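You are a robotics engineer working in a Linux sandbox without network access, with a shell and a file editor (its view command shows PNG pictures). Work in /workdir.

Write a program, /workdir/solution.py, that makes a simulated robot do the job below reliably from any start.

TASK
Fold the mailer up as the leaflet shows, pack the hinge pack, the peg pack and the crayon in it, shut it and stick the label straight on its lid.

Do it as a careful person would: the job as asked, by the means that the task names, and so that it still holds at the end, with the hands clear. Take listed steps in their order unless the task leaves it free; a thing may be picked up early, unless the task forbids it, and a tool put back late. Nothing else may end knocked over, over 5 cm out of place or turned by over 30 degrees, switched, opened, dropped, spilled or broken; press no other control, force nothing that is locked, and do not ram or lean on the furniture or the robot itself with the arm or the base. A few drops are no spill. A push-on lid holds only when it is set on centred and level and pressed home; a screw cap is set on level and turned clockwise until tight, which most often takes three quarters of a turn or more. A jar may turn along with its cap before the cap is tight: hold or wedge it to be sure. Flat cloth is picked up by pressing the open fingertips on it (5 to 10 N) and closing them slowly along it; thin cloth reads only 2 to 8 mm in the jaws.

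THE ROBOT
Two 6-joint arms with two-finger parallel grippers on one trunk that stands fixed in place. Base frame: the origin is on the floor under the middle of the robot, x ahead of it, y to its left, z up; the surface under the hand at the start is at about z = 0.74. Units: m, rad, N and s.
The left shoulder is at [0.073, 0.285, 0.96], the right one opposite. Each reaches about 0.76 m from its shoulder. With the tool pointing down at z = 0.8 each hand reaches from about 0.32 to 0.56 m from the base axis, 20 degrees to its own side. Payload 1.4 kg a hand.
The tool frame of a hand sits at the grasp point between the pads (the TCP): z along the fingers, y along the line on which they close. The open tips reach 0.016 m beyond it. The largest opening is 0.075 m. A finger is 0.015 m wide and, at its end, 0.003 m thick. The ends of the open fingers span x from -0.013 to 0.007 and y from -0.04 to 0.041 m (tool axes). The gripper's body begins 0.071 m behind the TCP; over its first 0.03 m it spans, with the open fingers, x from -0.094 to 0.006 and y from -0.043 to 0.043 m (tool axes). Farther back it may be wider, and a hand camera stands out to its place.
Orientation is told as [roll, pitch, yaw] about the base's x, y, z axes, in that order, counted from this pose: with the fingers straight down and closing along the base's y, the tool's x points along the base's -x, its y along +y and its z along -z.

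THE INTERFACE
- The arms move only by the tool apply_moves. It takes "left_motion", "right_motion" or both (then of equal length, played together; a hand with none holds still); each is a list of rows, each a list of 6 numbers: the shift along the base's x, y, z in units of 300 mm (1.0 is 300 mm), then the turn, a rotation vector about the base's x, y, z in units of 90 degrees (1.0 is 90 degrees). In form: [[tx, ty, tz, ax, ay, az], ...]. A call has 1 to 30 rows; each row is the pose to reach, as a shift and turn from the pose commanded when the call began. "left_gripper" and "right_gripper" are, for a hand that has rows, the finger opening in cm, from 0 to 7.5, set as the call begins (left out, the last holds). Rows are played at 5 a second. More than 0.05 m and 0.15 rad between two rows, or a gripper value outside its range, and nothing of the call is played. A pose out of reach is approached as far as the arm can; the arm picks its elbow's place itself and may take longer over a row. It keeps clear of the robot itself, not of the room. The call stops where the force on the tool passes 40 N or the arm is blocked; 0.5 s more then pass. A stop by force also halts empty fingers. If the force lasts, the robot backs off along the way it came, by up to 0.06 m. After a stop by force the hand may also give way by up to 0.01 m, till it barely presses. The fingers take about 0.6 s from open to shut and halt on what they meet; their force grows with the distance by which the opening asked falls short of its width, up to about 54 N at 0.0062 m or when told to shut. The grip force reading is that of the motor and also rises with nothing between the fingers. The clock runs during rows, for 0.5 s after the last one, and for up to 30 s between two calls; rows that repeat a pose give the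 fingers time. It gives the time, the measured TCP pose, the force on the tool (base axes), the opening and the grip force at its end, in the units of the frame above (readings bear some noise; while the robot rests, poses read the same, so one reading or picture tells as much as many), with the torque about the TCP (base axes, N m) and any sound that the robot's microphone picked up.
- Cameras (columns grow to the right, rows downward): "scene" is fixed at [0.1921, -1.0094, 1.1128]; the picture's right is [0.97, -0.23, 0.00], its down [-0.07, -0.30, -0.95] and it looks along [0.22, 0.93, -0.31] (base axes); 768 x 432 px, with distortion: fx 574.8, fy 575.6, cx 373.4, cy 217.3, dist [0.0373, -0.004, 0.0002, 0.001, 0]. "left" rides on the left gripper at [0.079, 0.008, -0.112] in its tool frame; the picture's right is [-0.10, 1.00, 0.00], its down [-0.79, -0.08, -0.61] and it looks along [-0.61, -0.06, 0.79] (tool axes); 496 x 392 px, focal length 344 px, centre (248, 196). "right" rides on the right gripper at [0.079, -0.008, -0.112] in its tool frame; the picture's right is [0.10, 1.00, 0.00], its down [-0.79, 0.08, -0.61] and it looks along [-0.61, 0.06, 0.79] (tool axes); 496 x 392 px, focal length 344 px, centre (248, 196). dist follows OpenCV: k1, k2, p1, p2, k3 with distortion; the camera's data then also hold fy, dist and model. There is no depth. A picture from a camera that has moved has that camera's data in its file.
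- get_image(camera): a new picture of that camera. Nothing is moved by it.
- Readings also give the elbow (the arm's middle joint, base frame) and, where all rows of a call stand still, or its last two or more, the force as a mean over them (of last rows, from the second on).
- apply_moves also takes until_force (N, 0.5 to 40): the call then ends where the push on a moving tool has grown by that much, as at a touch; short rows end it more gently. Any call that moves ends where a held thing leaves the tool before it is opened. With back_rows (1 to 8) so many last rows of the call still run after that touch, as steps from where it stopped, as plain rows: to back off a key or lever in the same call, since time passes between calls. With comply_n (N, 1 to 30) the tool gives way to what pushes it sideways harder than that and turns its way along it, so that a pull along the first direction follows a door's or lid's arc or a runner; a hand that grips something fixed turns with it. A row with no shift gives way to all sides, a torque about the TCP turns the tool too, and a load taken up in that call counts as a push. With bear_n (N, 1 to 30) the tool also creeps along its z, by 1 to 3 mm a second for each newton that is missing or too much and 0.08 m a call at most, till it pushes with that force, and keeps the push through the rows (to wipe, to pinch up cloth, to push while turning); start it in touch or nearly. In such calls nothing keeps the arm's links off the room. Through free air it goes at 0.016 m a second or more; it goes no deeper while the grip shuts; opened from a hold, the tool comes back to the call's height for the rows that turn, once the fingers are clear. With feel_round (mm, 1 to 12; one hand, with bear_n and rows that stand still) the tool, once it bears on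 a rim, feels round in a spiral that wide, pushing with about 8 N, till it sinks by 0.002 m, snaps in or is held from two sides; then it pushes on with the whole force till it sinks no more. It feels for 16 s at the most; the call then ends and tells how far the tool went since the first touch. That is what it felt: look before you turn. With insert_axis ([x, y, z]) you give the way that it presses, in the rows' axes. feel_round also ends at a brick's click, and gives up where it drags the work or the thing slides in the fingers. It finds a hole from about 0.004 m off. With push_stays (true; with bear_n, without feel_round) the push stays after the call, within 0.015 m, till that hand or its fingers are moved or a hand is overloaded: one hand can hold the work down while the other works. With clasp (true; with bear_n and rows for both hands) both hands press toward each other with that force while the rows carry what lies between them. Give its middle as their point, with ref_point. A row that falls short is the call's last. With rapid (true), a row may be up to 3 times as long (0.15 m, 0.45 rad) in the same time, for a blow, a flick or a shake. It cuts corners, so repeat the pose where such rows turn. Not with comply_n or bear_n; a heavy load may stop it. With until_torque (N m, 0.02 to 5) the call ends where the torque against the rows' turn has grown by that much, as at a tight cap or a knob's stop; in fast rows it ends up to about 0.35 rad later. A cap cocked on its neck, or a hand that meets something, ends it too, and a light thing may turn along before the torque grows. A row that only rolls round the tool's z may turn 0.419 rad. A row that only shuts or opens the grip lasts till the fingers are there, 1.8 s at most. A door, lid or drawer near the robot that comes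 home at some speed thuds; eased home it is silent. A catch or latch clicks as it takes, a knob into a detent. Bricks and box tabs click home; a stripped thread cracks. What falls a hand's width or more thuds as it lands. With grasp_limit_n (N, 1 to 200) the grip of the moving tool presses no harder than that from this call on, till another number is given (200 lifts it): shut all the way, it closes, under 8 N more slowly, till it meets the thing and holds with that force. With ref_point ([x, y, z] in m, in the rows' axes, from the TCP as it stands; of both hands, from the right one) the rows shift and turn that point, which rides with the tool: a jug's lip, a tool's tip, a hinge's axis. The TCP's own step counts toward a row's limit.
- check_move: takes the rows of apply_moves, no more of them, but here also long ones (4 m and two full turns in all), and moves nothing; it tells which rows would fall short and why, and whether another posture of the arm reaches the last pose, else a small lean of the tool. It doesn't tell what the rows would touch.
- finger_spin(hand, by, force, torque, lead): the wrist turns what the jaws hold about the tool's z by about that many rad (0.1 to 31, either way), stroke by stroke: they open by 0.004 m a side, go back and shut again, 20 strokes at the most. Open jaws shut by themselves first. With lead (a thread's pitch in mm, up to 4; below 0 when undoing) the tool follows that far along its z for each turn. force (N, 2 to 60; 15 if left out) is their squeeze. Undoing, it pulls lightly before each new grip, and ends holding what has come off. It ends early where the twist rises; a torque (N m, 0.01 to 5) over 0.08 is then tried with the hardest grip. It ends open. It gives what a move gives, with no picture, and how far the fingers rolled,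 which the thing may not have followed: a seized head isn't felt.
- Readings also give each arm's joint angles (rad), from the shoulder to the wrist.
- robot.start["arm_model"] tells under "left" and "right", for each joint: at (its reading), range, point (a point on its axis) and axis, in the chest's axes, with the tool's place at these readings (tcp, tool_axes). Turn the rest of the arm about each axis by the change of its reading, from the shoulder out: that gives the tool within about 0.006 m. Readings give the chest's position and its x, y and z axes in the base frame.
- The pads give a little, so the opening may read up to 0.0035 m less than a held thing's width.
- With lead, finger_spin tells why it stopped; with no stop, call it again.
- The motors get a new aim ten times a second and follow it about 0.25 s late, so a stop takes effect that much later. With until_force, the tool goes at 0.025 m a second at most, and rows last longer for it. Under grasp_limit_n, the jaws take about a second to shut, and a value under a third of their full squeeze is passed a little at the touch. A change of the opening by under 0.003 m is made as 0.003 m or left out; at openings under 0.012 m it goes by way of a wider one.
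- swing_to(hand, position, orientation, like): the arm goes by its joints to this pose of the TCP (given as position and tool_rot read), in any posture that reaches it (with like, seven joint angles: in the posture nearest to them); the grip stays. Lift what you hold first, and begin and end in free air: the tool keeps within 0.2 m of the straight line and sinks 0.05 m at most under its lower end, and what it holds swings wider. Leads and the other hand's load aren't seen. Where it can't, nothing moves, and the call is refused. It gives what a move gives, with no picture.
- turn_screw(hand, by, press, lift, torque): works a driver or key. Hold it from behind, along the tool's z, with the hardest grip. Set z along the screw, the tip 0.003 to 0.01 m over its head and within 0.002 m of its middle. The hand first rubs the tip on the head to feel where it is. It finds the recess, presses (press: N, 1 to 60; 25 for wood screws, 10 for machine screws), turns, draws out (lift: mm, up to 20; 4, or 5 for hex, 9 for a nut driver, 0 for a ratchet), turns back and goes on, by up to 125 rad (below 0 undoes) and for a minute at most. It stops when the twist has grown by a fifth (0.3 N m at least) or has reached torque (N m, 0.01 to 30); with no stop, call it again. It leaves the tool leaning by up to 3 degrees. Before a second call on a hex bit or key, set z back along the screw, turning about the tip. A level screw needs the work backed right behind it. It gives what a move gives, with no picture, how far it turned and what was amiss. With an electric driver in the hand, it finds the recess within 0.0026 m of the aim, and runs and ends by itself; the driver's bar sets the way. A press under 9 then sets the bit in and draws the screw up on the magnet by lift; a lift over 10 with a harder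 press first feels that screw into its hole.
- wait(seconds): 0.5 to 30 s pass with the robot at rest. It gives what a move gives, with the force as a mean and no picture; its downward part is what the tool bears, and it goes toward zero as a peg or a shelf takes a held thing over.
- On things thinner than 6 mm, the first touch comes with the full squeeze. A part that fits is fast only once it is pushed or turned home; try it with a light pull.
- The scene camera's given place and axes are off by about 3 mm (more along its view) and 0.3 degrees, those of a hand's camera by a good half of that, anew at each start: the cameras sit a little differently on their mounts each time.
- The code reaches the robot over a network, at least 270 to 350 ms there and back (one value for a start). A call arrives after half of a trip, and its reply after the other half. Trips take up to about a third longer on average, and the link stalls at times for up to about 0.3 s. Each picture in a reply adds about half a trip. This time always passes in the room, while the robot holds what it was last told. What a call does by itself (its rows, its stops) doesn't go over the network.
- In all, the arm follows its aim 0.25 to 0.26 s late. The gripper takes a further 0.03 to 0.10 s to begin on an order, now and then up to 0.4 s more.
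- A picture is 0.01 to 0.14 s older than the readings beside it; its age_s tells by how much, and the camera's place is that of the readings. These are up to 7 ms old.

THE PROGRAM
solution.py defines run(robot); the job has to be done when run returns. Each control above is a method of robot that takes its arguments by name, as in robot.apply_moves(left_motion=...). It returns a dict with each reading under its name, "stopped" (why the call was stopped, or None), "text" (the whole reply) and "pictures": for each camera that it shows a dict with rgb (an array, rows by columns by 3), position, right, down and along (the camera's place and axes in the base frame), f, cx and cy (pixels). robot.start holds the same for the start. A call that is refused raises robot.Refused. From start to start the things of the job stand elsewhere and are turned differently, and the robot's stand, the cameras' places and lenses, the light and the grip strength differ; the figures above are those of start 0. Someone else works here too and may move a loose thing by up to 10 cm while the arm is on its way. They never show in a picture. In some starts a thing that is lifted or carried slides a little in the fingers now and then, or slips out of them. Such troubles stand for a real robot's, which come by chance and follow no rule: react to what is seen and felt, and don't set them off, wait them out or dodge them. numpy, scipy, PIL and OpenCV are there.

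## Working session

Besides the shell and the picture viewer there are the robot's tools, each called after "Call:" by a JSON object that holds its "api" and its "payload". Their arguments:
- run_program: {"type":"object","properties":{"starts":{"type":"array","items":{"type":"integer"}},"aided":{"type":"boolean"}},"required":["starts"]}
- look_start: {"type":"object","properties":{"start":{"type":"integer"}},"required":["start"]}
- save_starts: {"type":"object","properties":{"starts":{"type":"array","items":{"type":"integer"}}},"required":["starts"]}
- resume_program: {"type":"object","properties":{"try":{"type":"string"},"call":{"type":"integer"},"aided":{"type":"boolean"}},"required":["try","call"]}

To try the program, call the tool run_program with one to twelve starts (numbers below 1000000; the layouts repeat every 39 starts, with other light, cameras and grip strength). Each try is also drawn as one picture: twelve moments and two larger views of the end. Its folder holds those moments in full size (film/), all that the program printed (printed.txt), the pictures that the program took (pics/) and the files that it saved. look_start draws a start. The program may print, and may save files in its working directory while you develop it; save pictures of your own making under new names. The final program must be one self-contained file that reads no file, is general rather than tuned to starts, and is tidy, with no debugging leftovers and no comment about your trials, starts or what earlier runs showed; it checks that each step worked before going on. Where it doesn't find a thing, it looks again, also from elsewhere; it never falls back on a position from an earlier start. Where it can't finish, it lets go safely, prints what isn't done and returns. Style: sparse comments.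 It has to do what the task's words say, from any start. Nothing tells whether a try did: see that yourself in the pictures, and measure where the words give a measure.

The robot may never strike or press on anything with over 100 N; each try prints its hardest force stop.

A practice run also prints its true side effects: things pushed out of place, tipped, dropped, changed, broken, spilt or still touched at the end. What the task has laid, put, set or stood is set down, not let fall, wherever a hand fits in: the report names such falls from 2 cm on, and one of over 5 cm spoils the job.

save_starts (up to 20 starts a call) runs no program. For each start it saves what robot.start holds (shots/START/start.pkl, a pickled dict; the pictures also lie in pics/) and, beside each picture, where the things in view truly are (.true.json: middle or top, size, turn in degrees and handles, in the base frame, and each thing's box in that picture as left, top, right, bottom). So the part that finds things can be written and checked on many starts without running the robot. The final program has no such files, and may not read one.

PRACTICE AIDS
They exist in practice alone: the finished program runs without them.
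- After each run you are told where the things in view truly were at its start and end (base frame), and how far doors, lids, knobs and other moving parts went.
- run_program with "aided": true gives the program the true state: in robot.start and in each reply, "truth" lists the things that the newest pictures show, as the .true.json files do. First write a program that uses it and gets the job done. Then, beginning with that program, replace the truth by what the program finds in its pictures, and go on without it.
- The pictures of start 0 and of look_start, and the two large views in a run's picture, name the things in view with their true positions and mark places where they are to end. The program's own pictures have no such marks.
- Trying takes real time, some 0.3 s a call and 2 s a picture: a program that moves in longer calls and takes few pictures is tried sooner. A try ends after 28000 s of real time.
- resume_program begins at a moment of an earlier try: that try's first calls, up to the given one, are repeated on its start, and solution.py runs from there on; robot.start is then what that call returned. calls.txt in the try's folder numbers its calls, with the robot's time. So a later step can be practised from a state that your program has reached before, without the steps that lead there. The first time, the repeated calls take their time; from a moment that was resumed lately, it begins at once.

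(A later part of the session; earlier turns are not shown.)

```bash
cd /workdir && cat src/a_base.py src/b_model.py src/d_job.py
```

```text
"""Folds a roll-end mailer, packs it, shuts it and labels it. Lengths are in mm, angles in degrees."""
import re
from functools import partial
from itertools import product

import cv2
import numpy as np
from scipy import ndimage
from scipy.optimize import least_squares
from scipy.spatial.distance import cdist
from scipy.spatial.transform import Rotation
from scipy.stats import theilslopes

HANDS = ('left', 'right')
HAND = {-1: 'left', 1: 'right'}
EX, EY, EZ = np.eye(3)
TOOL_DOWN = np.diag([-1., 1., -1.])
JOINTS = [0, 1, 3, 4, 5, 6]
JOINT_STIFFNESS = np.array([68., 72., 80., 14., 15., 9.]) * 1e3
MAX_BEND = .2
TABLE = 740.
TIP = np.array([2., 0., 16.])


class Trouble(Exception):
    """A step could not be done."""


def vec(*a):
    return np.array(a, float)


def unit(v):
    v = np.asarray(v, float)
    return v / np.linalg.norm(v)


def sin(a):
    return np.sin(np.radians(a))


def cos(a):
    return np.cos(np.radians(a))


def wrap(a, period=360):
    return (a + period / 2) % period - period / 2


def expm(v):
    return cv2.Rodrigues(np.asarray(v, float))[0]


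def logm(R):
    return Rotation.from_matrix(R).as_rotvec()


def turn(axis, degrees):
    return expm(unit(axis) * np.radians(degrees))


def tool_axes(lean, camera):
    """Tool axes for a hand that rises from its tips along `lean`, with its camera toward `camera`."""
    z = -unit(lean)
    x = unit(camera - np.dot(camera, z) * z)
    return np.column_stack([x, np.cross(z, x), z])


def placed(spot):
    """(R, t) of a thing that lies on the table at (x, y, yaw)."""
    return turn(EZ, spot[2]), vec(spot[0], spot[1], TABLE)


def shifted(pose, error):
    """A pose after a small shift and turn along its own axes."""
    p, R = pose
    return p + R @ error[:3], R @ expm(error[3:])


class Arm:
    """Kinematics, compliance, errors and latest readings of one arm."""

    def __init__(self, model, chest):
        self.zero = np.array(model['at'])[JOINTS]
        self.limits = np.array(model['range'])[JOINTS]
        self.points = np.array(model['point'])[JOINTS] * 1e3 + chest
        self.axes = np.array([unit(model['axis'][j]) for j in JOINTS])
        self.tcp = np.array(model['tcp']) * 1e3 + chest
        self.tool = Rotation.from_matrix(np.array(model['tool_axes']).T).as_matrix()
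        self.offset, self.sag, self.stand, self.mount = np.zeros((4, 6))
        self.anchor, self.bearing = None, 0.

    def chain(self, q):
        R, t, points, axes = np.eye(3), np.zeros(3), [], []
        for point, axis, angle in zip(self.points, self.axes, q - self.zero):
            points.append(R @ point + t)
            axes.append(R @ axis)
            Q = expm(axis * angle)
            t = t + R @ (point - Q @ point)
            R = R @ Q
        return R @ self.tcp + t, R @ self.tool, np.array(points), np.array(axes)

    def forward(self, q):
        p, R, points, axes = self.chain(q)
        return p, R, np.vstack([np.cross(axes, p - points).T, axes.T])

    def true(self, pose, q):
        """Where something on the hand really is, if it is read at `pose` with joint angles q."""
        p0, R0, points, axes = self.chain(q)
        masses = ((1, 1.2, points[1:3].mean(0)), (2, 1., points[2:4].mean(0)), (3, .5, points[4]),
                  (5, 1., p0 + R0 @ (-44, 0, -120)))
        weight = sum(mass * (np.arange(6) <= link) * (np.cross(EZ, centre - points) * axes).sum(1)
                     for link, mass, centre in masses) * 9.81e-3
        p1, R1, _, _ = self.chain(q + self.offset + self.sag * weight)
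        Q, tilt = R1 @ R0.T, expm(self.stand[3:])
        return points[0] + self.stand[:3] + tilt @ (p1 + Q @ (pose[0] - p0) - points[0]), tilt @ Q @ pose[1]

    def order(self, pose):
        """The command that really brings the hand to `pose`."""
        q, _ = self.inverse(*pose)
        p, R = pose
        for _ in range(2):
            p1, R1 = self.true((p, R), q - self.offset)
            p, R = p + pose[0] - p1, pose[1] @ R1.T @ R
        return p, R

    def inverse(self, p, R):
        """Joint angles for a pose, and how far (rad) they stay inside their limits; below 0 if out of reach."""
        q = vec(np.arctan2(p[1] - self.points[0, 1], p[0] - self.points[0, 0]), .4, 1.5, 1., 1.57, 0.)
        scale = vec(1, 1, 1, 200, 200, 200)
        for _ in range(40):
            p1, R1, J = self.forward(q)
            error = np.r_[p - p1, logm(R @ R1.T)] * scale
            if error @ error < .01:
                return q, (np.array([q - self.offset - self.limits[:, 0], self.limits[:, 1] - q + self.offset])).min()
            J = J * scale[:, None]
            step = J.T @ np.linalg.solve(J @ J.T + 10 * np.eye(6), error)
            q = q + step * min(1, .4 / abs(step).max())
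        return q, -1.

    def slack(self, *poses):
        """Least room (degrees) left to the joints at these poses, with a little reach to spare."""
        spare = [(p + 12 * unit(p - self.points[1]), R) for p, R in poses]
        return np.degrees(min(self.inverse(p, R)[1] for p, R in spare))

    def loaded(self, p, R, force, point):
        """The command under which the soft arm rests at (p, R) while it pushes with `force` at `point`."""
        q, _ = self.inverse(p, R)
        p0, R0, J = self.forward(q)
        bend = J.T @ np.r_[force, np.cross(point - p, force)] / JOINT_STIFFNESS
        p1, R1, _ = self.forward(q + bend * min(1, MAX_BEND / max(abs(bend).max(), 1e-9)))
        return p + p1 - p0, R1 @ R0.T @ R

    def between(self, start, end):
        """Poses on the way from one pose to another, along which the wrist turns the way that it can."""
        q0, q1 = self.inverse(*start)[0], self.inverse(*end)[0]
        return [(start[0] + (end[0] - start[0]) * k, self.chain(q0 + (q1 - q0) * k)[1]) for k in (.25, .5, .75)]

    @property
    def tip(self):
        return self.p + self.R @ TIP


class Rig:
    """Absolute moves on top of the robot's relative rows."""

    def __init__(self, robot):
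        self.robot, self.clicks = robot, 0
        chest = np.array(robot.start['chest position']) * 1e3
        self.arm = {h: Arm(robot.start['arm_model'][h], chest) for h in HANDS}
        self.read(robot.start)
        for arm in self.arm.values():
            arm.sent, arm.aim = arm.reading, (arm.p, arm.R)

    def read(self, reply):
        self.reply = reply
        for h, arm in self.arm.items():
            arm.reading = (np.array(reply[h + '_position']) * 1e3,
                           Rotation.from_euler('xyz', reply[h + '_tool_rot']).as_matrix() @ TOOL_DOWN)
            arm.q = np.array(reply[h + '_joint angles'])[JOINTS]
            arm.p, arm.R = arm.true(arm.reading, arm.q)
            arm.force = np.array(reply[h + '_force'])
            arm.torque = np.array(reply[h + '_wrist_torque']) * 1e3
            arm.width = reply[h + '_gripper_width'] * 1e3

    def move(self, paths, step=40., spin=7.5, rest=0, grip=None, retries=2, **options):
        """Plays one list of poses per hand, in step with each other. Returns False if the move fell short."""
        paths = {h: p if isinstance(p, list) else [p] for h, p in paths.items()}
        for h, opening in (grip or {}).items():
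            paths.setdefault(h, [self.arm[h].aim])
            options[h + '_gripper'] = float(opening) / 10
        rows = {h: [self.arm[h].aim] for h in paths}
        for i in range(max(map(len, paths.values()))):
            legs = {}
            for h, path in paths.items():
                (p0, R0), (p1, R1) = rows[h][-1], path[min(i, len(path) - 1)]
                legs[h] = (p0, R0, p1 - p0, logm(R1 @ R0.T))
            n = int(max(max(np.linalg.norm(d) / step, np.degrees(np.linalg.norm(w)) / spin)
                        for _, _, d, w in legs.values()) - 1e-3) + 1
            for h, (p0, R0, d, w) in legs.items():
                rows[h] += [(p0 + d * k / n, expm(w * k / n) @ R0) for k in range(1, n + 1)]
        rows = {h: r[1:] + r[-1:] * rest for h, r in rows.items()}
        for first in range(0, len(next(iter(rows.values()))), 30):
            call = dict(options)
            for h in rows:
                arm, part = self.arm[h], rows[h][first:first + 30]
                (p0, R0), orders = arm.sent, [arm.order(pose) for pose in part]
                call[h + '_motion'] = [np.r_[(p - p0) / 300, logm(R @ R0.T) / (np.pi / 2)].tolist() for p, R in orders]
                arm.aim, arm.sent = part[-1], orders[-1]
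            self.read(self.robot.apply_moves(**call))
            self.clicks += self.reply.get('heard', '').count('click')
            stopped = self.reply['stopped']
            if stopped or any('out of reach' in key for key in self.reply):
                row = re.search(r'row (\d+)', stopped or '')
                done = first + (int(row[1]) if row else len(part)) - 1
                self.undone = {h: rows[h][done:] if h in rows else [self.arm[h].aim] for h in (HANDS if stopped else rows)}
                for h in self.undone:
                    self.halt(h)
                if not stopped or not retries:
                    return False
                return self.move(self.undone, step, spin, retries=retries - 1, **options)
        return True

    def halt(self, hand):
        """A move that falls short leaves the commanded pose unknown; this makes it the measured one."""
        arm, reply = self.arm[hand], self.reply
        arm.sent, arm.aim = arm.reading, (arm.p, arm.R)
        try:
            self.read(self.robot.swing_to(hand=hand, position=list(reply[hand + '_position']),
                                          orientation=list(reply[hand + '_tool_rot']), like=list(reply[hand + '_joint angles'])))
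        except self.robot.Refused:
            pass

    def wait(self, seconds):
        self.read(self.robot.wait(seconds=seconds))


# The blank lies in the box frame: origin on the table under the middle of the base, x to the right, y toward the lid.
CARD = 3.
BASE_X, BASE_Y = 98.3, 54.1
WALL = 57.4
EAR_X, EAR = 94.9, 49.1
TOP_X, INNER_X, EDGE_X = 156.4, 163.1, 219.5
LID_X, LID_Y, TUCK_Y, END_Y = 87., 112.1, 216.8, 268.


def rectangle(x0, x1, y0, y1):
    return [(x0, y0), (x1, y0), (x1, y1), (x0, y1)]


def make_panels():
    """name -> (parent, point on the crease, axis about which it folds up, outline)"""
    def both(half):
        return half + [(-x, y) for x, y in half[::-1]]

    panels = {
        'base': (None, (0, 0), EX, rectangle(-BASE_X, BASE_X, -BASE_Y, BASE_Y)),
        'front': ('base', (0, -BASE_Y), -EX, rectangle(-EAR_X, EAR_X, -BASE_Y - WALL, -BASE_Y)),
        'back': ('base', (0, BASE_Y), EX, rectangle(-EAR_X, EAR_X, BASE_Y, LID_Y)),
        'lid': ('back', (0, LID_Y), EX, rectangle(-LID_X, LID_X, LID_Y, TUCK_Y)),
        'tuck': ('lid', (0, TUCK_Y), EX, both([(82, TUCK_Y), (82, 248), (76, 262), (62, END_Y)])),
    }
    for s in (-1, 1):
        def side(parent, x, outline):
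            return parent, (s * x, 0), -s * EY, [(s * u, v) for u, v in outline]
        ear = [(EAR_X, 57), (141, 57.5), (144, 60), (144, 94), (120, 108), (EAR_X, 110)]
        panels['outer', s] = side('base', BASE_X, rectangle(BASE_X, TOP_X, -55.5, 55.5))
        panels['top', s] = side(('outer', s), TOP_X, rectangle(TOP_X, INNER_X, -52, 52))
        panels['inner', s] = side(('top', s), INNER_X, [(INNER_X, -52), (EDGE_X, -49), (EDGE_X, 49), (INNER_X, 52)])
        panels['front ear', s] = side('front', EAR_X, [(x, -y) for x, y in ear])
        panels['back ear', s] = side('back', EAR_X, ear)
        panels['wing', s] = side('lid', LID_X, [(LID_X, 114), (110, 122), (125, 140), (135.5, 160), (135.5, 192),
                                                (LID_X, 208)])
    return panels


PANELS = make_panels()
OUTLINES = [outline for _, _, _, outline in PANELS.values()]
SLOTS = [rectangle(sx * 89.4, sx * 93.8, sy * 17, sy * 40) for sx in (-1, 1) for sy in (-1, 1)]


def fold(angles):
    """name -> (R, t): what carries each panel from the flat blank to its folded place."""
    placed = {None: (np.eye(3), np.zeros(3))}
    for name, (parent, (x, y), axis, _) in PANELS.items():
        R, t = placed[parent]
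        Q, pivot = turn(axis, angles.get(name, 0.)), vec(x, y, CARD / 2)
        placed[name] = (R @ Q, t + R @ (pivot - Q @ pivot))
    del placed[None]
    return placed


class Stance:
    """One hand's attitude at the box. x counts outward on that hand's own side."""

    def __init__(self, job, side, lean, camera, jaw):
        self.hand = HAND[side]
        self.arm = job.rig.arm[self.hand]
        R, self.origin = placed(job.spot)
        self.axes = R * vec(side, 1, 1)
        self.R = tool_axes(self.axes @ lean, self.axes @ camera)
        across = self.R[:, 1] * np.sign(self.R[:, 1] @ self.axes @ jaw)
        self.reach = TIP + self.R.T @ across * np.linalg.norm(jaw)

    def __call__(self, x, y, z, force=None, offset=(0, 0, 0)):
        """The pose with the fingertip at (x, y, z), pushing with `force` at `offset` from there."""
        tip = self.origin + self.axes @ vec(x, y, z)
        p = tip - self.R @ self.reach
        if force is None:
            return p, self.R
        return self.arm.loaded(p, self.R, self.axes @ force, tip + self.axes @ offset)

    def where(self):
        return self.axes.T @ (self.arm.p + self.arm.R @ self.reach - self.origin)


FINGER = ((7, 16, 3), (-3, 16, 3), (-21, -5, 6), (7, -5, 6), (-40, -24, 13), (7, -30, 15), (-60, -40, 18))


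def hand_points(opening):
    """Points on a hand's fingers, body, wrist and camera, in its tool frame."""
    blocks = (((-94, 6), (-43, 43), (-101, -60)), ((-125, -15), (-29, 29), (-200, -140)), ((74, 104), (-20, 20), (-136, -106)))
    return np.vstack([np.array(np.meshgrid(*[np.linspace(*r, 3) for r in block])).reshape(3, -1).T for block in blocks] +
                     [[(x, s * min(opening / 2 + thick, 43), z) for x, z, thick in FINGER for s in (-1, 0, 1)]])


def distance(points, spot, size):
    """How far points are from a block that stands on the table; below 0 inside it."""
    R, t = placed(spot)
    beyond = abs((points - t) @ R) - size * vec(.5, .5, 1)
    return np.linalg.norm(np.maximum(beyond, 0), axis=-1) + np.minimum(beyond.max(-1), 0)


class Job:
    """What all steps share: the arms, the cameras, the mailer's spot and fold angles, and the blocks around it."""

    def __init__(self, robot):
        self.rig = Rig(robot)
        self.calibration = Calibration(self.rig)
        self.spot, self.angles, self.load = vec(0, 0, -90), {}, None
        self.blocks = {'platform': (vec(0, 0, 0), vec(366, 940, 138))}

    @property
    def R(self):
        return placed(self.spot)[0]

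    @property
    def t(self):
        return placed(self.spot)[1]

    def stance(self, side, lean, camera=-EY, jaw=(0, 0, 0)):
        return Stance(self, side, vec(*lean), vec(*camera), vec(*jaw))

    def go(self, tag='', grip=None, **paths):
        options = {k: paths.pop(k) for k in list(paths) if k not in HANDS}
        self.rig.robot.tag = tag
        return self.rig.move(paths, grip=grip, **options)

    def run(self, stance, path, tag='', grip=None, **options):
        self.rig.robot.tag = tag
        return self.rig.move({stance.hand: path}, grip=None if grip is None else {stance.hand: grip}, **options)

    def room(self, poses, opening, but=()):
        """The least gap between a hand at these poses and the blocks."""
        points = np.array([hand_points(opening) @ R.T + p for p, R in poses])
        return min(distance(points, *block).min() for name, block in self.blocks.items() if name not in but)

    def ease(self, side, poses, opening=0, but=()):
        """Up to 10 for poses that the arm reaches with room to spare, below 0 if it does not."""
        return min(self.rig.arm[HAND[side]].slack(*poses), self.room(poses, opening, but) / 1.5, 10)

    def easiest(self, side, choices, poses, opening=0, enough=10):
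        """The first choice whose poses are easy, else the easiest."""
        choice = max(choices, key=lambda c: min(self.ease(side, poses(c), opening), enough))
        self.rig.robot.log('   choice', choice, round(self.ease(side, poses(choice), opening)))
        return choice

    def view(self, camera):
        picture = self.rig.robot.get_image(camera=camera)['pictures'][camera]
        view = View(picture, camera, self.rig.arm[camera].q if camera in HANDS else None)
        view.place, view.axes = self.calibration.camera(*view.reading)
        return view

    def rise(self, hand, height):
        """The hand's present pose, raised till its tips are at least at this height."""
        arm = self.rig.arm[hand]
        return arm.aim[0] + EZ * max(0, TABLE + height - (arm.aim[0] + arm.aim[1] @ TIP)[2]), arm.aim[1]

    def way(self, side, pose, height, opening=40, but=()):
        """Poses that take a hand to `pose` with its tips at least this high, if need be round the open lid."""
        arm = self.rig.arm[HAND[side]]
        start, end = self.rise(HAND[side], height), (pose[0] + EZ * max(0, TABLE + height - (pose[0] + pose[1] @ TIP)[2]), pose[1])
        gates = [[(self.t + self.R @ vec(side * x, y, height) - R @ TIP, R)]
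                 for x, y in ((150, -35), (240, -30), (300, 20)) for R in (start[1], end[1])]

        def through(stops):
            stops = [start] + stops + [end]
            return [start] + [step for a, b in zip(stops, stops[1:]) for step in arm.between(a, b) + [b]]

        def ease(path):
            halves = [((a[0] + b[0]) / 2, a[1]) for a, b in zip(path, path[1:])]
            return min(self.room(path[1:-1] + halves[1:-1], opening, but), 2 * arm.slack(*path[2:-1:2]) + 8, 16)

        return max(map(through, [[]] + gates * ('lid' in self.blocks)), key=ease) + [pose]

    @staticmethod
    def aloft(side, x, y, z, lean=(0, 0), yaw=0.):
        """A pose over the table. y, the lean's y and the yaw count outward on that hand's side."""
        mirror = vec(1, -side, 1)
        R = tool_axes(vec(*lean, 1) * mirror, -vec(cos(yaw), sin(yaw), 0) * mirror)
        return vec(x, y, TABLE + z) * mirror - R @ TIP, R
```

Call:
{"api": "run_program", "payload": {"starts": [18,19,20,21,22,23,24,26,27], "aided": true}}

```text
start 18: the program ran to its end; ended at 1233 s after 447 calls; force stops 0; side effects: none; picture: runs/066_start18/film.png
truly, at the start (base frame, m): mailer middle [0.384, -0.123, 0.741], turned 99.0 degrees; hinge pack middle [0.292, 0.186, 0.75], turned -142.0 degrees; mailer inside top [0.38, -0.124, 0.743], turned 99.0 degrees; peg pack middle [0.527, 0.182, 0.749], turned 8.0 degrees; crayon middle [0.329, -0.394, 0.749], turned -124.0 degrees; label middle [0.518, -0.46, 0.815], turned -56.0 degrees; mailer right back ear middle [0.285, -0.018, 0.741], turned to 0.0 degrees (shut 90.0, open 0.0); mailer right inner wall middle [0.355, 0.066, 0.741], turned to 0.0 degrees (shut 90.0, open 0.0); mailer right wall top middle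 [0.36, 0.035, 0.741], turned to 0.0 degrees (shut 90.0, open 0.0); mailer right outer wall middle [0.365, 0.003, 0.741], turned to -0.0 degrees (shut 90.0, open 0.0); mailer right lid wing middle [0.205, -0.041, 0.741], turned to 0.0 degrees (shut 90.0, open 0.0); mailer left back ear middle [0.321, -0.253, 0.741], turned to 0.0 degrees (shut 90.0, open 0.0); mailer left outer wall middle [0.404, -0.249, 0.741], turned to -0.0 degrees (shut 90.0, open 0.0); mailer left wall top middle [0.408, -0.281, 0.741], turned to 0.0 degrees (shut 90.0, open 0.0); mailer left inner wall middle [0.413, -0.313, 0.741], turned to 0.0 degrees (shut 90.0, open 0.0); mailer left lid wing middle [0.237, -0.255, 0.741], turned to 0.0 degrees (shut 90.0, open 0.0)
truly, at the end (base frame, m): label middle [0.449, 0.003, 0.799], turned -82.0 degrees; mailer left wall top middle [0.435, 0.096, 0.8], turned to 80.7 degrees (shut 90.0, open 0.0); label feeder middle [0.549, -0.439, 0.777], turned -56.0 degrees; mailer right wall top middle [0.459, -0.093, 0.8], turned to 84.8 degrees (shut 90.0, open 0.0); mailer left outer wall middle [0.435, 0.099, 0.771], turned to 89.6 degrees (shut 90.0, open 0.0); mailer left inner wall middle [0.436, 0.092, 0.772], turned to 98.5 degrees (shut 90.0, open 0.0); mailer right outer wall middle [0.46, -0.096, 0.771], turned to 89.5 degrees (shut 90.0, open 0.0); mailer left lid wing middle [0.438, 0.083, 0.777], turned to 103.3 degrees (shut 90.0, open 0.0); mailer right inner wall middle [0.459, -0.089, 0.772], turned to 94.5 degrees (shut 90.0, open 0.0); mailer right lid wing middle [0.458, -0.08, 0.776], turned to 103.2 degrees (shut 90.0, open 0.0); mailer front wall middle [0.393, -0.005, 0.77], turned to 89.4 degrees (shut 90.0, open 0.0); mailer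 tuck flap middle [0.396, -0.005, 0.769], turned to 88.0 degrees (shut 90.0, open 0.0); mailer lid middle [0.448, 0.002, 0.797], turned to 91.5 degrees (shut 90.0, open 0.0); mailer back wall middle [0.5, 0.009, 0.771], turned to 91.0 degrees (shut 90.0, open 0.0)
truly, parts that move: mailer right back ear turns from 90 (shut) to 0 (open) degrees: 0 at the start, 0 to 165.1 on the way, 89.5 at the end; mailer right inner wall turns from 90 (shut) to 0 (open) degrees: 0 at the start, 0 to 112.2 on the way, 94.5 at the end; mailer right wall top turns from 90 (shut) to 0 (open) degrees: 0 at the start, -0.1 to 95.9 on the way, 84.8 at the end; mailer right outer wall turns from 90 (shut) to 0 (open) degrees: -0 at the start, -0.8 to 90.4 on the way, 89.5 at the end; mailer right lid wing turns from 90 (shut) to 0 (open) degrees: 0 at the start, 0 to 172 on the way, 103.2 at the end; mailer left back ear turns from 90 (shut) to 0 (open) degrees: 0 at the start, 0 to 153.3 on the way, 89.5 at the end; mailer left outer wall turns from 90 (shut) to 0 (open) degrees: -0 at the start, -0.6 to 90.4 on the way, 89.6 at the end; mailer left wall top turns from 90 (shut) to 0 (open) degrees: 0 at the start, -0.5 to 98.1 on the way, 80.7 at the end
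The label lies 2 mm from the middle of the lid, turned by 1 degrees.

start 19: the program ran to its end; ended at 1085 s after 445 calls; force stops 0; side effects: none; picture: runs/066_start19/film.png
truly, at the start (base frame, m): mailer middle [0.455, 0.13, 0.741], turned -68.0 degrees; hinge pack middle [0.456, 0.444, 0.75], turned -81.0 degrees; mailer inside top [0.458, 0.132, 0.743], turned -68.0 degrees; peg pack middle [0.639, 0.391, 0.749], turned 61.0 degrees; crayon middle [0.495, -0.28, 0.749], turned 21.0 degrees; label middle [0.591, -0.207, 0.815], turned -91.0 degrees; mailer left inner wall middle [0.381, 0.308, 0.741], turned to 0.0 degrees (shut 90.0, open 0.0); mailer left wall top middle [0.394, 0.278, 0.741], turned to 0.0 degrees (shut 90.0, open 0.0); mailer left outer wall middle [0.406, 0.248, 0.741], turned to -0.0 degrees (shut 90.0, open 0.0); mailer left back ear middle [0.485, 0.271, 0.741], turned to 0.0 degrees (shut 90.0, open 0.0); mailer left front ear middle [0.334, 0.209, 0.741], turned to -0.0 degrees (shut 90.0, open 0.0)
truly, at the end (base frame, m): label middle [0.445, 0.01, 0.799], turned -78.0 degrees; mailer left wall top middle [0.428, 0.103, 0.8], turned to 87.3 degrees (shut 90.0, open 0.0); mailer left outer wall middle [0.427, 0.106, 0.771], turned to 89.5 degrees (shut 90.0, open 0.0); mailer left inner wall middle [0.428, 0.099, 0.771], turned to 92.0 degrees (shut 90.0, open 0.0); mailer left lid wing middle [0.431, 0.09, 0.777], turned to 103.3 degrees (shut 90.0, open 0.0); mailer right wall top middle [0.464, -0.084, 0.8], turned to 83.6 degrees (shut 90.0, open 0.0); mailer right outer wall middle [0.464, -0.087, 0.771], turned to 89.6 degrees (shut 90.0, open 0.0); mailer right inner wall middle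 [0.463, -0.08, 0.772], turned to 95.7 degrees (shut 90.0, open 0.0); mailer lid middle [0.446, 0.01, 0.797], turned to 91.5 degrees (shut 90.0, open 0.0); mailer front wall middle [0.392, -0.001, 0.77], turned to 89.4 degrees (shut 90.0, open 0.0); label feeder middle [0.629, -0.208, 0.777], turned -91.0 degrees; mailer tuck flap middle [0.395, 0.0, 0.769], turned to 88.1 degrees (shut 90.0, open 0.0); mailer back wall middle [0.498, 0.02, 0.771], turned to 91.0 degrees (shut 90.0, open 0.0)
truly, parts that move: mailer left inner wall turns from 90 (shut) to 0 (open) degrees: 0 at the start, -0.8 to 110 on the way, 92 at the end; mailer left wall top turns from 90 (shut) to 0 (open) degrees: 0 at the start, -0.8 to 98.1 on the way, 87.3 at the end; mailer left outer wall turns from 90 (shut) to 0 (open) degrees: -0 at the start, -0.5 to 90.4 on the way, 89.5 at the end; mailer left back ear turns from 90 (shut) to 0 (open) degrees: 0 at the start, 0 to 159.9 on the way, 89.5 at the end; mailer left front ear turns from 90 (shut) to 0 (open) degrees: -0 at the start, -20.9 to 151.4 on the way, 89.5 at the end; mailer front wall turns from 90 (shut) to 0 (open) degrees: 0 at the start, 0 to 143.8 on the way, 89.4 at the end; mailer right front ear turns from 90 (shut) to 0 (open) degrees: -0 at the start, -20.9 to 151.1 on the way, 89.5 at the end; mailer back wall turns from 90 (shut) to 0 (open) degrees: -0 at the start, -0 to 91.3 on the way, 91 at the end
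The label lies 1 mm from the middle of the lid, turned by 0 degrees.

start 20: the program ran to its end; ended at 981 s after 385 calls; force stops 0; side effects: none; picture: runs/066_start20/film.png
truly, at the start (base frame, m): mailer middle [0.469, 0.026, 0.741], turned -39.0 degrees; hinge pack middle [0.571, 0.409, 0.75], turned 11.0 degrees; mailer inside top [0.471, 0.029, 0.743], turned -39.0 degrees; peg pack middle [0.416, 0.328, 0.749], turned 81.0 degrees; crayon middle [0.474, -0.318, 0.749], turned 82.0 degrees; label middle [0.611, -0.29, 0.815], turned -58.0 degrees; mailer left inner wall middle [0.32, 0.146, 0.741], turned to 0.0 degrees (shut 90.0, open 0.0); mailer left lid wing middle [0.488, 0.222, 0.741], turned to 0.0 degrees (shut 90.0, open 0.0); mailer left back ear middle [0.428, 0.164, 0.741], turned to 0.0 degrees (shut 90.0, open 0.0); mailer left wall top middle [0.344, 0.126, 0.741], turned to 0.0 degrees (shut 90.0, open 0.0)
truly, at the end (base frame, m): label middle [0.421, -0.006, 0.799], turned -81.0 degrees; mailer left wall top middle [0.404, 0.091, 0.8], turned to 87.9 degrees (shut 90.0, open 0.0); mailer right wall top middle [0.431, -0.098, 0.8], turned to 81.0 degrees (shut 90.0, open 0.0); mailer left outer wall middle [0.404, 0.094, 0.771], turned to 89.5 degrees (shut 90.0, open 0.0); mailer left inner wall middle [0.405, 0.087, 0.771], turned to 91.4 degrees (shut 90.0, open 0.0); mailer right outer wall middle [0.432, -0.101, 0.771], turned to 89.6 degrees (shut 90.0, open 0.0); mailer right inner wall middle [0.431, -0.094, 0.772], turned to 98.2 degrees (shut 90.0, open 0.0); mailer left lid wing middle [0.407, 0.078, 0.777], turned to 103.3 degrees (shut 90.0, open 0.0); mailer right lid wing middle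 [0.43, -0.085, 0.776], turned to 102.8 degrees (shut 90.0, open 0.0); mailer front wall middle [0.364, -0.011, 0.77], turned to 89.4 degrees (shut 90.0, open 0.0); mailer tuck flap middle [0.367, -0.011, 0.769], turned to 88.1 degrees (shut 90.0, open 0.0); mailer lid middle [0.418, -0.003, 0.797], turned to 91.5 degrees (shut 90.0, open 0.0); label feeder middle [0.643, -0.27, 0.777], turned -58.0 degrees; mailer back wall middle [0.471, 0.004, 0.771], turned to 91.1 degrees (shut 90.0, open 0.0)
truly, parts that move: mailer left inner wall turns from 90 (shut) to 0 (open) degrees: 0 at the start, -1.5 to 106.9 on the way, 91.4 at the end; mailer left lid wing turns from 90 (shut) to 0 (open) degrees: 0 at the start, 0 to 172 on the way, 103.3 at the end; mailer left back ear turns from 90 (shut) to 0 (open) degrees: 0 at the start, 0 to 157.8 on the way, 89.5 at the end; mailer left wall top turns from 90 (shut) to 0 (open) degrees: 0 at the start, -1.4 to 98 on the way, 87.9 at the end; mailer left outer wall turns from 90 (shut) to 0 (open) degrees: -0 at the start, -0.6 to 90.4 on the way, 89.5 at the end; mailer left front ear turns from 90 (shut) to 0 (open) degrees: -0 at the start, -21.7 to 151.1 on the way, 89.5 at the end; mailer front wall turns from 90 (shut) to 0 (open) degrees: 0 at the start, 0 to 144.1 on the way, 89.4 at the end; mailer right front ear turns from 90 (shut) to 0 (open) degrees: -0 at the start, -21.7 to 151.9 on the way, 89.5 at the end
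The label lies 3 mm from the middle of the lid, turned by 1 degrees.

start 21: the program ran to its end; ended at 1055 s after 409 calls; force stops 0; side effects: none; picture: runs/066_start21/film.png
truly, at the start (base frame, m): mailer middle [0.427, -0.021, 0.741], turned -28.0 degrees; hinge pack middle [0.332, 0.305, 0.75], turned -2.0 degrees; mailer inside top [0.429, -0.018, 0.743], turned -28.0 degrees; peg pack middle [0.432, 0.337, 0.749], turned -117.0 degrees; crayon middle [0.566, -0.281, 0.749], turned 35.0 degrees; label middle [0.382, -0.409, 0.815], turned -71.0 degrees; mailer left lid wing middle [0.41, 0.175, 0.741], turned to 0.0 degrees (shut 90.0, open 0.0); mailer left back ear middle [0.361, 0.107, 0.741], turned to 0.0 degrees (shut 90.0, open 0.0); mailer front wall middle [0.388, -0.094, 0.741], turned to 0.0 degrees (shut 90.0, open 0.0); mailer left wall top middle [0.286, 0.055, 0.741], turned to -0.0 degrees (shut 90.0, open 0.0); mailer left outer wall middle [0.315, 0.039, 0.741], turned to -0.0 degrees (shut 90.0, open 0.0); mailer left inner wall middle [0.258, 0.07, 0.741], turned to -0.0 degrees (shut 90.0, open 0.0); mailer lid middle [0.505, 0.124, 0.741], turned to -0.0 degrees (shut 90.0, open 0.0); mailer right front ear middle [0.493, -0.149, 0.741], turned to -0.0 degrees (shut 90.0, open 0.0); mailer back wall middle [0.466, 0.052, 0.741], turned to -0.0 degrees (shut 90.0, open 0.0); mailer left front ear middle [0.284, -0.037, 0.741], turned to -0.0 degrees (shut 90.0, open 0.0)
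truly, at the end (base frame, m): label middle [0.401, -0.011, 0.799], turned -94.0 degrees; label feeder middle [0.417, -0.397, 0.777], turned -71.0 degrees; mailer right wall top middle [0.391, -0.104, 0.8], turned to 80.7 degrees (shut 90.0, open 0.0); mailer right outer wall middle [0.39, -0.108, 0.771], turned to 89.6 degrees (shut 90.0, open 0.0); mailer left wall top middle [0.407, 0.085, 0.8], turned to 88.1 degrees (shut 90.0, open 0.0); mailer right inner wall middle [0.391, -0.101, 0.772], turned to 98.5 degrees (shut 90.0, open 0.0); mailer left outer wall middle [0.407, 0.089, 0.771], turned to 89.5 degrees (shut 90.0, open 0.0); mailer left inner wall middle [0.406, 0.082, 0.771], turned to 91.2 degrees (shut 90.0, open 0.0); mailer left lid wing middle [0.406, 0.072, 0.777], turned to 103.2 degrees (shut 90.0, open 0.0); mailer lid middle [0.399, -0.01, 0.797], turned to 91.5 degrees (shut 90.0, open 0.0); mailer front wall middle [0.344, -0.005, 0.77], turned to 89.4 degrees (shut 90.0, open 0.0); mailer tuck flap middle [0.347, -0.005, 0.769], turned to 88.0 degrees (shut 90.0, open 0.0); mailer back wall middle [0.452, -0.014, 0.771], turned to 91.0 degrees (shut 90.0, open 0.0)
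truly, parts that move: mailer left lid wing turns from 90 (shut) to 0 (open) degrees: 0 at the start, 0 to 172 on the way, 103.2 at the end; mailer left back ear turns from 90 (shut) to 0 (open) degrees: 0 at the start, 0 to 161.4 on the way, 89.5 at the end; mailer front wall turns from 90 (shut) to 0 (open) degrees: 0 at the start, 0 to 142.5 on the way, 89.4 at the end; mailer left wall top turns from 90 (shut) to 0 (open) degrees: -0 at the start, -0.9 to 98 on the way, 88.1 at the end; mailer left outer wall turns from 90 (shut) to 0 (open) degrees: -0 at the start, -0.7 to 90.4 on the way, 89.5 at the end; mailer left inner wall turns from 90 (shut) to 0 (open) degrees: -0 at the start, -0.9 to 108.4 on the way, 91.2 at the end; mailer lid turns from 90 (shut) to 0 (open) degrees: -0 at the start, -1.1 to 91.5 on the way, 91.5 at the end; mailer right front ear turns from 90 (shut) to 0 (open) degrees: -0 at the start, -17.2 to 151.6 on the way, 89.5 at the end
The label lies 2 mm from the middle of the lid, turned by 0 degrees.

start 22: the program ran to its end; ended at 1136 s after 428 calls; force stops 0; side effects: none; picture: runs/066_start22/film.png
truly, at the start (base frame, m): mailer middle [0.446, 0.049, 0.741], turned -29.0 degrees; hinge pack middle [0.314, 0.353, 0.75], turned -112.0 degrees; mailer inside top [0.448, 0.052, 0.743], turned -29.0 degrees; peg pack middle [0.393, 0.516, 0.749], turned -111.0 degrees; crayon middle [0.402, -0.142, 0.749], turned 43.0 degrees; label middle [0.501, -0.175, 0.815], turned -73.0 degrees; mailer left back ear middle [0.381, 0.177, 0.741], turned to 0.0 degrees (shut 90.0, open 0.0); mailer left inner wall middle [0.278, 0.141, 0.741], turned to 0.0 degrees (shut 90.0, open 0.0); mailer left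 wall top middle [0.306, 0.125, 0.741], turned to 0.0 degrees (shut 90.0, open 0.0); mailer left lid wing middle [0.431, 0.245, 0.742], turned to 0.0 degrees (shut 90.0, open 0.0); mailer left outer wall middle [0.334, 0.11, 0.741], turned to -0.0 degrees (shut 90.0, open 0.0); mailer back wall middle [0.486, 0.122, 0.741], turned to -0.0 degrees (shut 90.0, open 0.0); mailer left front ear middle [0.303, 0.034, 0.741], turned to -0.0 degrees (shut 90.0, open 0.0); mailer lid middle [0.525, 0.193, 0.741], turned to -0.0 degrees (shut 90.0, open 0.0); mailer tuck flap middle [0.562, 0.261, 0.741], turned to 0.0 degrees (shut 90.0, open 0.0); mailer front wall middle [0.407, -0.024, 0.741], turned to 0.0 degrees (shut 90.0, open 0.0)
truly, at the end (base frame, m): label middle [0.406, -0.006, 0.799], turned -94.0 degrees; mailer right wall top middle [0.398, -0.1, 0.8], turned to 82.4 degrees (shut 90.0, open 0.0); mailer left wall top middle [0.411, 0.09, 0.8], turned to 86.8 degrees (shut 90.0, open 0.0); mailer right outer wall middle [0.398, -0.104, 0.771], turned to 89.6 degrees (shut 90.0, open 0.0); mailer right inner wall middle [0.399, -0.097, 0.772], turned to 96.8 degrees (shut 90.0, open 0.0); mailer left outer wall middle [0.412, 0.093, 0.771], turned to 89.5 degrees (shut 90.0, open 0.0); mailer left inner wall middle [0.411, 0.086, 0.771], turned to 92.4 degrees (shut 90.0, open 0.0); mailer left lid wing middle [0.411, 0.076, 0.777], turned to 103.3 degrees (shut 90.0, open 0.0); label feeder middle [0.537, -0.163, 0.777], turned -73.0 degrees; mailer lid middle [0.405, -0.006, 0.797], turned to 91.5 degrees (shut 90.0, open 0.0); mailer front wall middle [0.351, -0.002, 0.77], turned to 89.3 degrees (shut 90.0, open 0.0); mailer tuck flap middle [0.354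, -0.002, 0.769], turned to 88.1 degrees (shut 90.0, open 0.0); mailer back wall middle [0.458, -0.009, 0.771], turned to 91.1 degrees (shut 90.0, open 0.0)
truly, parts that move: mailer left back ear turns from 90 (shut) to 0 (open) degrees: 0 at the start, 0 to 158.8 on the way, 89.5 at the end; mailer left inner wall turns from 90 (shut) to 0 (open) degrees: 0 at the start, 0 to 108.7 on the way, 92.4 at the end; mailer left wall top turns from 90 (shut) to 0 (open) degrees: 0 at the start, 0 to 98.1 on the way, 86.8 at the end; mailer left lid wing turns from 90 (shut) to 0 (open) degrees: 0 at the start, 0 to 172 on the way, 103.3 at the end; mailer left outer wall turns from 90 (shut) to 0 (open) degrees: -0 at the start, -0 to 90.4 on the way, 89.5 at the end; mailer back wall turns from 90 (shut) to 0 (open) degrees: -0 at the start, -0 to 91.3 on the way, 91.1 at the end; mailer left front ear turns from 90 (shut) to 0 (open) degrees: -0 at the start, -13.9 to 150.9 on the way, 89.5 at the end; mailer lid turns from 90 (shut) to 0 (open) degrees: -0 at the start, -1.1 to 91.5 on the way, 91.5 at the end
The label lies 1 mm from the middle of the lid, turned by 0 degrees.

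start 23: the program ran to its end; ended at 1007 s after 390 calls; force stops 0; side effects: none; picture: runs/066_start23/film.png
truly, at the start (base frame, m): mailer middle [0.405, -0.021, 0.741], turned -126.0 degrees; hinge pack middle [0.334, 0.247, 0.75], turned 30.0 degrees; mailer inside top [0.408, -0.023, 0.743], turned -126.0 degrees; peg pack middle [0.451, 0.278, 0.749], turned 98.0 degrees; crayon middle [0.322, -0.263, 0.749], turned 59.0 degrees; label middle [0.401, -0.376, 0.815], turned -86.0 degrees; mailer right back ear middle [0.402, -0.165, 0.741], turned to 0.0 degrees (shut 90.0, open 0.0); mailer right wall top middle [0.312, -0.151, 0.741], turned to 0.0 degrees (shut 90.0, open 0.0); mailer right outer wall middle [0.331, -0.124, 0.741], turned to -0.0 degrees (shut 90.0, open 0.0); mailer right inner wall middle [0.293, -0.176, 0.741], turned to 0.0 degrees (shut 90.0, open 0.0); mailer right lid wing middle [0.476, -0.205, 0.741], turned to 0.0 degrees (shut 90.0, open 0.0); mailer right front ear middle [0.27, -0.069, 0.741], turned to -0.0 degrees (shut 90.0, open 0.0); mailer back wall middle [0.473, -0.069, 0.741], turned to -0.0 degrees (shut 90.0, open 0.0); mailer lid middle [0.539, -0.117, 0.741], turned to -0.0 degrees (shut 90.0, open 0.0); label feeder middle [0.439, -0.373, 0.777], turned -86.0 degrees; mailer front wall middle [0.338, 0.028, 0.741], turned to 0.0 degrees (shut 90.0, open 0.0)
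truly, at the end (base frame, m): hinge pack middle [0.412, 0.062, 0.753], turned 6.0 degrees; crayon middle [0.419, -0.041, 0.753], turned 5.0 degrees; label middle [0.401, -0.376, 0.815], turned -86.0 degrees; mailer right wall top middle [0.435, -0.078, 0.8], turned to 89.7 degrees (shut 90.0, open 0.0); mailer left wall top middle [0.414, 0.112, 0.8], turned to 80.8 degrees (shut 90.0, open 0.0); mailer right lid wing middle [0.433, -0.065, 0.786], turned to 103.2 degrees (shut 90.0, open 0.0); mailer right outer wall middle [0.435, -0.081, 0.771], turned to 89.5 degrees (shut 90.0, open 0.0); mailer left lid wing middle [0.415, 0.099, 0.786], turned to 103.3 degrees (shut 90.0, open 0.0); mailer left outer wall middle [0.414, 0.115, 0.771], turned to 89.6 degrees (shut 90.0, open 0.0); mailer left inner wall middle [0.415, 0.108, 0.772], turned to 98.4 degrees (shut 90.0, open 0.0); mailer tuck flap middle [0.375, 0.012, 0.787], turned to 95.4 degrees (shut 90.0, open 0.0); mailer lid middle [0.427, 0.017, 0.806], turned to 83.1 degrees (shut 90.0, open 0.0); label feeder middle [0.439, -0.373, 0.777], turned -86.0 degrees; mailer front wall middle [0.371, 0.011, 0.77], turned to 89.9 degrees (shut 90.0, open 0.0)
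truly, parts that move: mailer right back ear turns from 90 (shut) to 0 (open) degrees: 0 at the start, 0 to 167.4 on the way, 89.5 at the end; mailer right wall top turns from 90 (shut) to 0 (open) degrees: 0 at the start, -1.7 to 96.5 on the way, 89.7 at the end; mailer right outer wall turns from 90 (shut) to 0 (open) degrees: -0 at the start, -0.9 to 90.4 on the way, 89.5 at the end; mailer right inner wall turns from 90 (shut) to 0 (open) degrees: 0 at the start, -1.6 to 108.6 on the way, 89.6 at the end; mailer right lid wing turns from 90 (shut) to 0 (open) degrees: 0 at the start, 0 to 172 on the way, 103.2 at the end; mailer right front ear turns from 90 (shut) to 0 (open) degrees: -0 at the start, -20.6 to 151.7 on the way, 89.5 at the end; mailer back wall turns from 90 (shut) to 0 (open) degrees: -0 at the start, -0 to 91.3 on the way, 91.3 at the end; mailer lid turns from 90 (shut) to 0 (open) degrees: -0 at the start, -0.9 to 86.4 on the way, 83.1 at the end
TROUBLE the lid would not stay shut

start 24: the program ran to its end; ended at 1146 s after 419 calls; force stops 0; side effects: none; picture: runs/066_start24/film.png
truly, at the start (base frame, m): mailer middle [0.466, -0.034, 0.741], turned 67.0 degrees; hinge pack middle [0.483, 0.225, 0.75], turned -106.0 degrees; mailer inside top [0.462, -0.033, 0.743], turned 67.0 degrees; peg pack middle [0.265, 0.345, 0.749], turned 169.0 degrees; crayon middle [0.275, -0.468, 0.749], turned 101.0 degrees; label middle [0.401, -0.418, 0.815], turned -98.0 degrees; mailer tuck flap middle [0.243, 0.06, 0.741], turned to -0.0 degrees (shut 90.0, open 0.0); mailer lid middle [0.314, 0.03, 0.741], turned to -0.0 degrees (shut 90.0, open 0.0); mailer right lid wing middle [0.356, 0.13, 0.741], turned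 to 0.0 degrees (shut 90.0, open 0.0); mailer left inner wall middle [0.391, -0.211, 0.741], turned to 0.0 degrees (shut 90.0, open 0.0); mailer left wall top middle [0.404, -0.181, 0.741], turned to 0.0 degrees (shut 90.0, open 0.0); mailer left lid wing middle [0.272, -0.07, 0.741], turned to 0.0 degrees (shut 90.0, open 0.0); mailer left back ear middle [0.344, -0.112, 0.741], turned to 0.0 degrees (shut 90.0, open 0.0); mailer left outer wall middle [0.416, -0.152, 0.741], turned to -0.0 degrees (shut 90.0, open 0.0); mailer back wall middle [0.389, -0.002, 0.741], turned to -0.0 degrees (shut 90.0, open 0.0); mailer right back ear middle [0.437, 0.107, 0.741], turned to 0.0 degrees (shut 90.0, open 0.0)
truly, at the end (base frame, m): label middle [0.389, -0.015, 0.799], turned -92.0 degrees; label feeder middle [0.439, -0.424, 0.777], turned -98.0 degrees; mailer right wall top middle [0.387, -0.111, 0.8], turned to 90.2 degrees (shut 90.0, open 0.0); mailer right outer wall middle [0.386, -0.115, 0.771], turned to 89.5 degrees (shut 90.0, open 0.0); mailer right inner wall middle [0.387, -0.107, 0.771], turned to 89.1 degrees (shut 90.0, open 0.0); mailer left wall top middle [0.392, 0.079, 0.799], turned to 91.3 degrees (shut 90.0, open 0.0); mailer right lid wing middle [0.388, -0.098, 0.776], turned to 102.9 degrees (shut 90.0, open 0.0); mailer left outer wall middle [0.392, 0.082, 0.771], turned to 89.5 degrees (shut 90.0, open 0.0); mailer left inner wall middle [0.392, 0.075, 0.771], turned to 88.0 degrees (shut 90.0, open 0.0); mailer left lid wing middle [0.393, 0.066, 0.777], turned to 103.2 degrees (shut 90.0, open 0.0); mailer front wall middle [0.335, -0.014, 0.77], turned to 89.4 degrees (shut 90.0, open 0.0); mailer lid middle [0.39, -0.016, 0.797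], turned to 91.5 degrees (shut 90.0, open 0.0); mailer tuck flap middle [0.338, -0.014, 0.769], turned to 88.0 degrees (shut 90.0, open 0.0); mailer back wall middle [0.443, -0.018, 0.771], turned to 91.0 degrees (shut 90.0, open 0.0)
truly, parts that move: mailer tuck flap turns from 90 (shut) to 0 (open) degrees: -0 at the start, -1.2 to 115.9 on the way, 88 at the end; mailer lid turns from 90 (shut) to 0 (open) degrees: -0 at the start, -1.6 to 91.5 on the way, 91.5 at the end; mailer right lid wing turns from 90 (shut) to 0 (open) degrees: 0 at the start, 0 to 172 on the way, 102.9 at the end; mailer left inner wall turns from 90 (shut) to 0 (open) degrees: 0 at the start, -0.7 to 108.4 on the way, 88 at the end; mailer left wall top turns from 90 (shut) to 0 (open) degrees: 0 at the start, -0.7 to 97.9 on the way, 91.3 at the end; mailer left lid wing turns from 90 (shut) to 0 (open) degrees: 0 at the start, -0.2 to 172 on the way, 103.2 at the end; mailer left back ear turns from 90 (shut) to 0 (open) degrees: 0 at the start, 0 to 166.8 on the way, 89.5 at the end; mailer left outer wall turns from 90 (shut) to 0 (open) degrees: -0 at the start, -0.5 to 90.4 on the way, 89.5 at the end
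The label lies 3 mm from the middle of the lid, turned by 0 degrees.

start 26: the program ran to its end; ended at 1192 s after 448 calls; force stops 0; side effects: none; picture: runs/066_start26/film.png
truly, at the start (base frame, m): mailer middle [0.429, -0.195, 0.741], turned -60.0 degrees; hinge pack middle [0.43, 0.178, 0.75], turned -178.0 degrees; mailer inside top [0.432, -0.193, 0.743], turned -60.0 degrees; peg pack middle [0.539, 0.087, 0.749], turned -32.0 degrees; crayon middle [0.389, -0.586, 0.749], turned 75.0 degrees; label middle [0.548, -0.534, 0.815], turned -60.0 degrees; mailer front wall middle [0.357, -0.237, 0.741], turned to 0.0 degrees (shut 90.0, open 0.0); mailer right front ear middle [0.418, -0.339, 0.741], turned to -0.0 degrees (shut 90.0, open 0.0); mailer right outer wall middle [0.493, -0.306, 0.741], turned to -0.0 degrees (shut 90.0, open 0.0); mailer left front ear middle [0.298, -0.134, 0.741], turned to -0.0 degrees (shut 90.0, open 0.0); mailer right wall top middle [0.509, -0.334, 0.741], turned to 0.0 degrees (shut 90.0, open 0.0); mailer right inner wall middle [0.525, -0.361, 0.741], turned to 0.0 degrees (shut 90.0, open 0.0); mailer left outer wall middle [0.365, -0.085, 0.741], turned to -0.0 degrees (shut 90.0, open 0.0); mailer back wall middle [0.501, -0.154, 0.741], turned to -0.0 degrees (shut 90.0, open 0.0); mailer right back ear middle [0.559, -0.257, 0.741], turned to 0.0 degrees (shut 90.0, open 0.0); mailer left wall top middle [0.348, -0.057, 0.741], turned to 0.0 degrees (shut 90.0, open 0.0)
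truly, at the end (base frame, m): label middle [0.389, -0.019, 0.801], turned -90.0 degrees; mailer right wall top middle [0.386, -0.113, 0.8], turned to 81.6 degrees (shut 90.0, open 0.0); mailer right outer wall middle [0.386, -0.117, 0.771], turned to 89.6 degrees (shut 90.0, open 0.0); mailer right inner wall middle [0.386, -0.109, 0.772], turned to 97.6 degrees (shut 90.0, open 0.0); mailer right lid wing middle [0.387, -0.1, 0.778], turned to 102.8 degrees (shut 90.0, open 0.0); mailer tuck flap middle [0.335, -0.018, 0.772], turned to 89.4 degrees (shut 90.0, open 0.0); mailer front wall middle [0.332, -0.018, 0.77], turned to 89.3 degrees (shut 90.0, open 0.0); mailer lid middle [0.387, -0.018, 0.798], turned to 90.1 degrees (shut 90.0, open 0.0); mailer back wall middle [0.44, -0.018, 0.771], turned to 91.0 degrees (shut 90.0, open 0.0); mailer left lid wing middle [0.387, 0.064, 0.778], turned to 103.2 degrees (shut 90.0, open 0.0); mailer left wall top middle [0.387, 0.077, 0.8], turned to 85.7 degrees (shut 90.0, open 0.0); mailer left inner wall middle [0.387, 0.073, 0.772], turned to 93.6 degrees (shut 90.0, open 0.0); mailer left outer wall middle [0.387, 0.08, 0.771], turned to 89.5 degrees (shut 90.0, open 0.0); label feeder middle [0.581, -0.515, 0.777], turned -60.0 degrees
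truly, parts that move: mailer front wall turns from 90 (shut) to 0 (open) degrees: 0 at the start, 0 to 143.3 on the way, 89.3 at the end; mailer right front ear turns from 90 (shut) to 0 (open) degrees: -0 at the start, -19.6 to 151.3 on the way, 89.5 at the end; mailer right outer wall turns from 90 (shut) to 0 (open) degrees: -0 at the start, -1.2 to 90.4 on the way, 89.6 at the end; mailer left front ear turns from 90 (shut) to 0 (open) degrees: -0 at the start, -19.6 to 150.5 on the way, 89.5 at the end; mailer right wall top turns from 90 (shut) to 0 (open) degrees: 0 at the start, -0.7 to 96.1 on the way, 81.6 at the end; mailer right inner wall turns from 90 (shut) to 0 (open) degrees: 0 at the start, -0.6 to 111.8 on the way, 97.6 at the end; mailer left outer wall turns from 90 (shut) to 0 (open) degrees: -0 at the start, -0.5 to 90.4 on the way, 89.5 at the end; mailer back wall turns from 90 (shut) to 0 (open) degrees: -0 at the start, -0 to 91.3 on the way, 91 at the end
The label lies 2 mm from the middle of the lid, turned by 0 degrees.

start 27: the program ran to its end; ended at 1115 s after 427 calls; force stops 0; side effects: none; picture: runs/066_start27/film.png
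truly, at the start (base frame, m): mailer middle [0.308, -0.116, 0.741], turned -84.0 degrees; hinge pack middle [0.472, 0.2, 0.75], turned 165.0 degrees; mailer inside top [0.312, -0.116, 0.743], turned -84.0 degrees; peg pack middle [0.366, 0.17, 0.749], turned -132.0 degrees; crayon middle [0.275, -0.457, 0.749], turned -30.0 degrees; label middle [0.453, -0.376, 0.815], turned -101.0 degrees; mailer left outer wall middle [0.294, 0.01, 0.741], turned to -0.0 degrees (shut 90.0, open 0.0); mailer left wall top middle [0.29, 0.042, 0.741], turned to 0.0 degrees (shut 90.0, open 0.0); mailer right inner wall middle [0.329, -0.307, 0.741], turned to 0.0 degrees (shut 90.0, open 0.0); mailer left inner wall middle [0.287, 0.074, 0.741], turned to 0.0 degrees (shut 90.0, open 0.0); mailer left front ear middle [0.214, -0.008, 0.741], turned to -0.0 degrees (shut 90.0, open 0.0); mailer right wall top middle [0.326, -0.275, 0.741], turned to 0.0 degrees (shut 90.0, open 0.0); label feeder middle [0.49, -0.383, 0.777], turned -101.0 degrees; mailer left back ear middle [0.376, 0.011, 0.741], turned to 0.0 degrees (shut 90.0, open 0.0); mailer right outer wall middle [0.322, -0.243, 0.741], turned to -0.0 degrees (shut 90.0, open 0.0); mailer right back ear middle [0.402, -0.225, 0.741], turned to 0.0 degrees (shut 90.0, open 0.0)
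truly, at the end (base frame, m): label middle [0.433, -0.005, 0.799], turned -80.0 degrees; label feeder middle [0.49, -0.383, 0.777], turned -101.0 degrees; mailer left wall top middle [0.417, 0.089, 0.8], turned to 85.8 degrees (shut 90.0, open 0.0); mailer left outer wall middle [0.417, 0.092, 0.771], turned to 89.5 degrees (shut 90.0, open 0.0); mailer left inner wall middle [0.418, 0.085, 0.772], turned to 93.5 degrees (shut 90.0, open 0.0); mailer right wall top middle [0.449, -0.099, 0.8], turned to 83.9 degrees (shut 90.0, open 0.0); mailer left lid wing middle [0.42, 0.076, 0.777], turned to 103.3 degrees (shut 90.0, open 0.0); mailer right outer wall middle [0.449, -0.102, 0.771], turned to 89.5 degrees (shut 90.0, open 0.0); mailer right inner wall middle [0.448, -0.095, 0.772], turned to 95.4 degrees (shut 90.0, open 0.0); mailer front wall middle [0.38, -0.014, 0.77], turned to 89.4 degrees (shut 90.0, open 0.0); mailer tuck flap middle [0.383, -0.014, 0.769], turned to 88.0 degrees (shut 90.0, open 0.0); mailer lid middle [0.434, -0.005, 0.797], turned to 91.5 degrees (shut 90.0, open 0.0); mailer back wall middle [0.486, 0.004, 0.771], turned to 91.0 degrees (shut 90.0, open 0.0)
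truly, parts that move: mailer left outer wall turns from 90 (shut) to 0 (open) degrees: -0 at the start, -0.5 to 90.4 on the way, 89.5 at the end; mailer left wall top turns from 90 (shut) to 0 (open) degrees: 0 at the start, -0.6 to 98 on the way, 85.8 at the end; mailer right inner wall turns from 90 (shut) to 0 (open) degrees: 0 at the start, -1.2 to 110.1 on the way, 95.4 at the end; mailer left inner wall turns from 90 (shut) to 0 (open) degrees: 0 at the start, -0.6 to 108.2 on the way, 93.5 at the end; mailer left front ear turns from 90 (shut) to 0 (open) degrees: -0 at the start, -21.2 to 151.2 on the way, 89.5 at the end; mailer right wall top turns from 90 (shut) to 0 (open) degrees: 0 at the start, -1.2 to 96.4 on the way, 83.9 at the end; mailer left back ear turns from 90 (shut) to 0 (open) degrees: 0 at the start, 0 to 161.9 on the way, 89.5 at the end; mailer right outer wall turns from 90 (shut) to 0 (open) degrees: -0 at the start, -0.9 to 90.4 on the way, 89.5 at the end
The label lies 1 mm from the middle of the lid, turned by 1 degrees.
```

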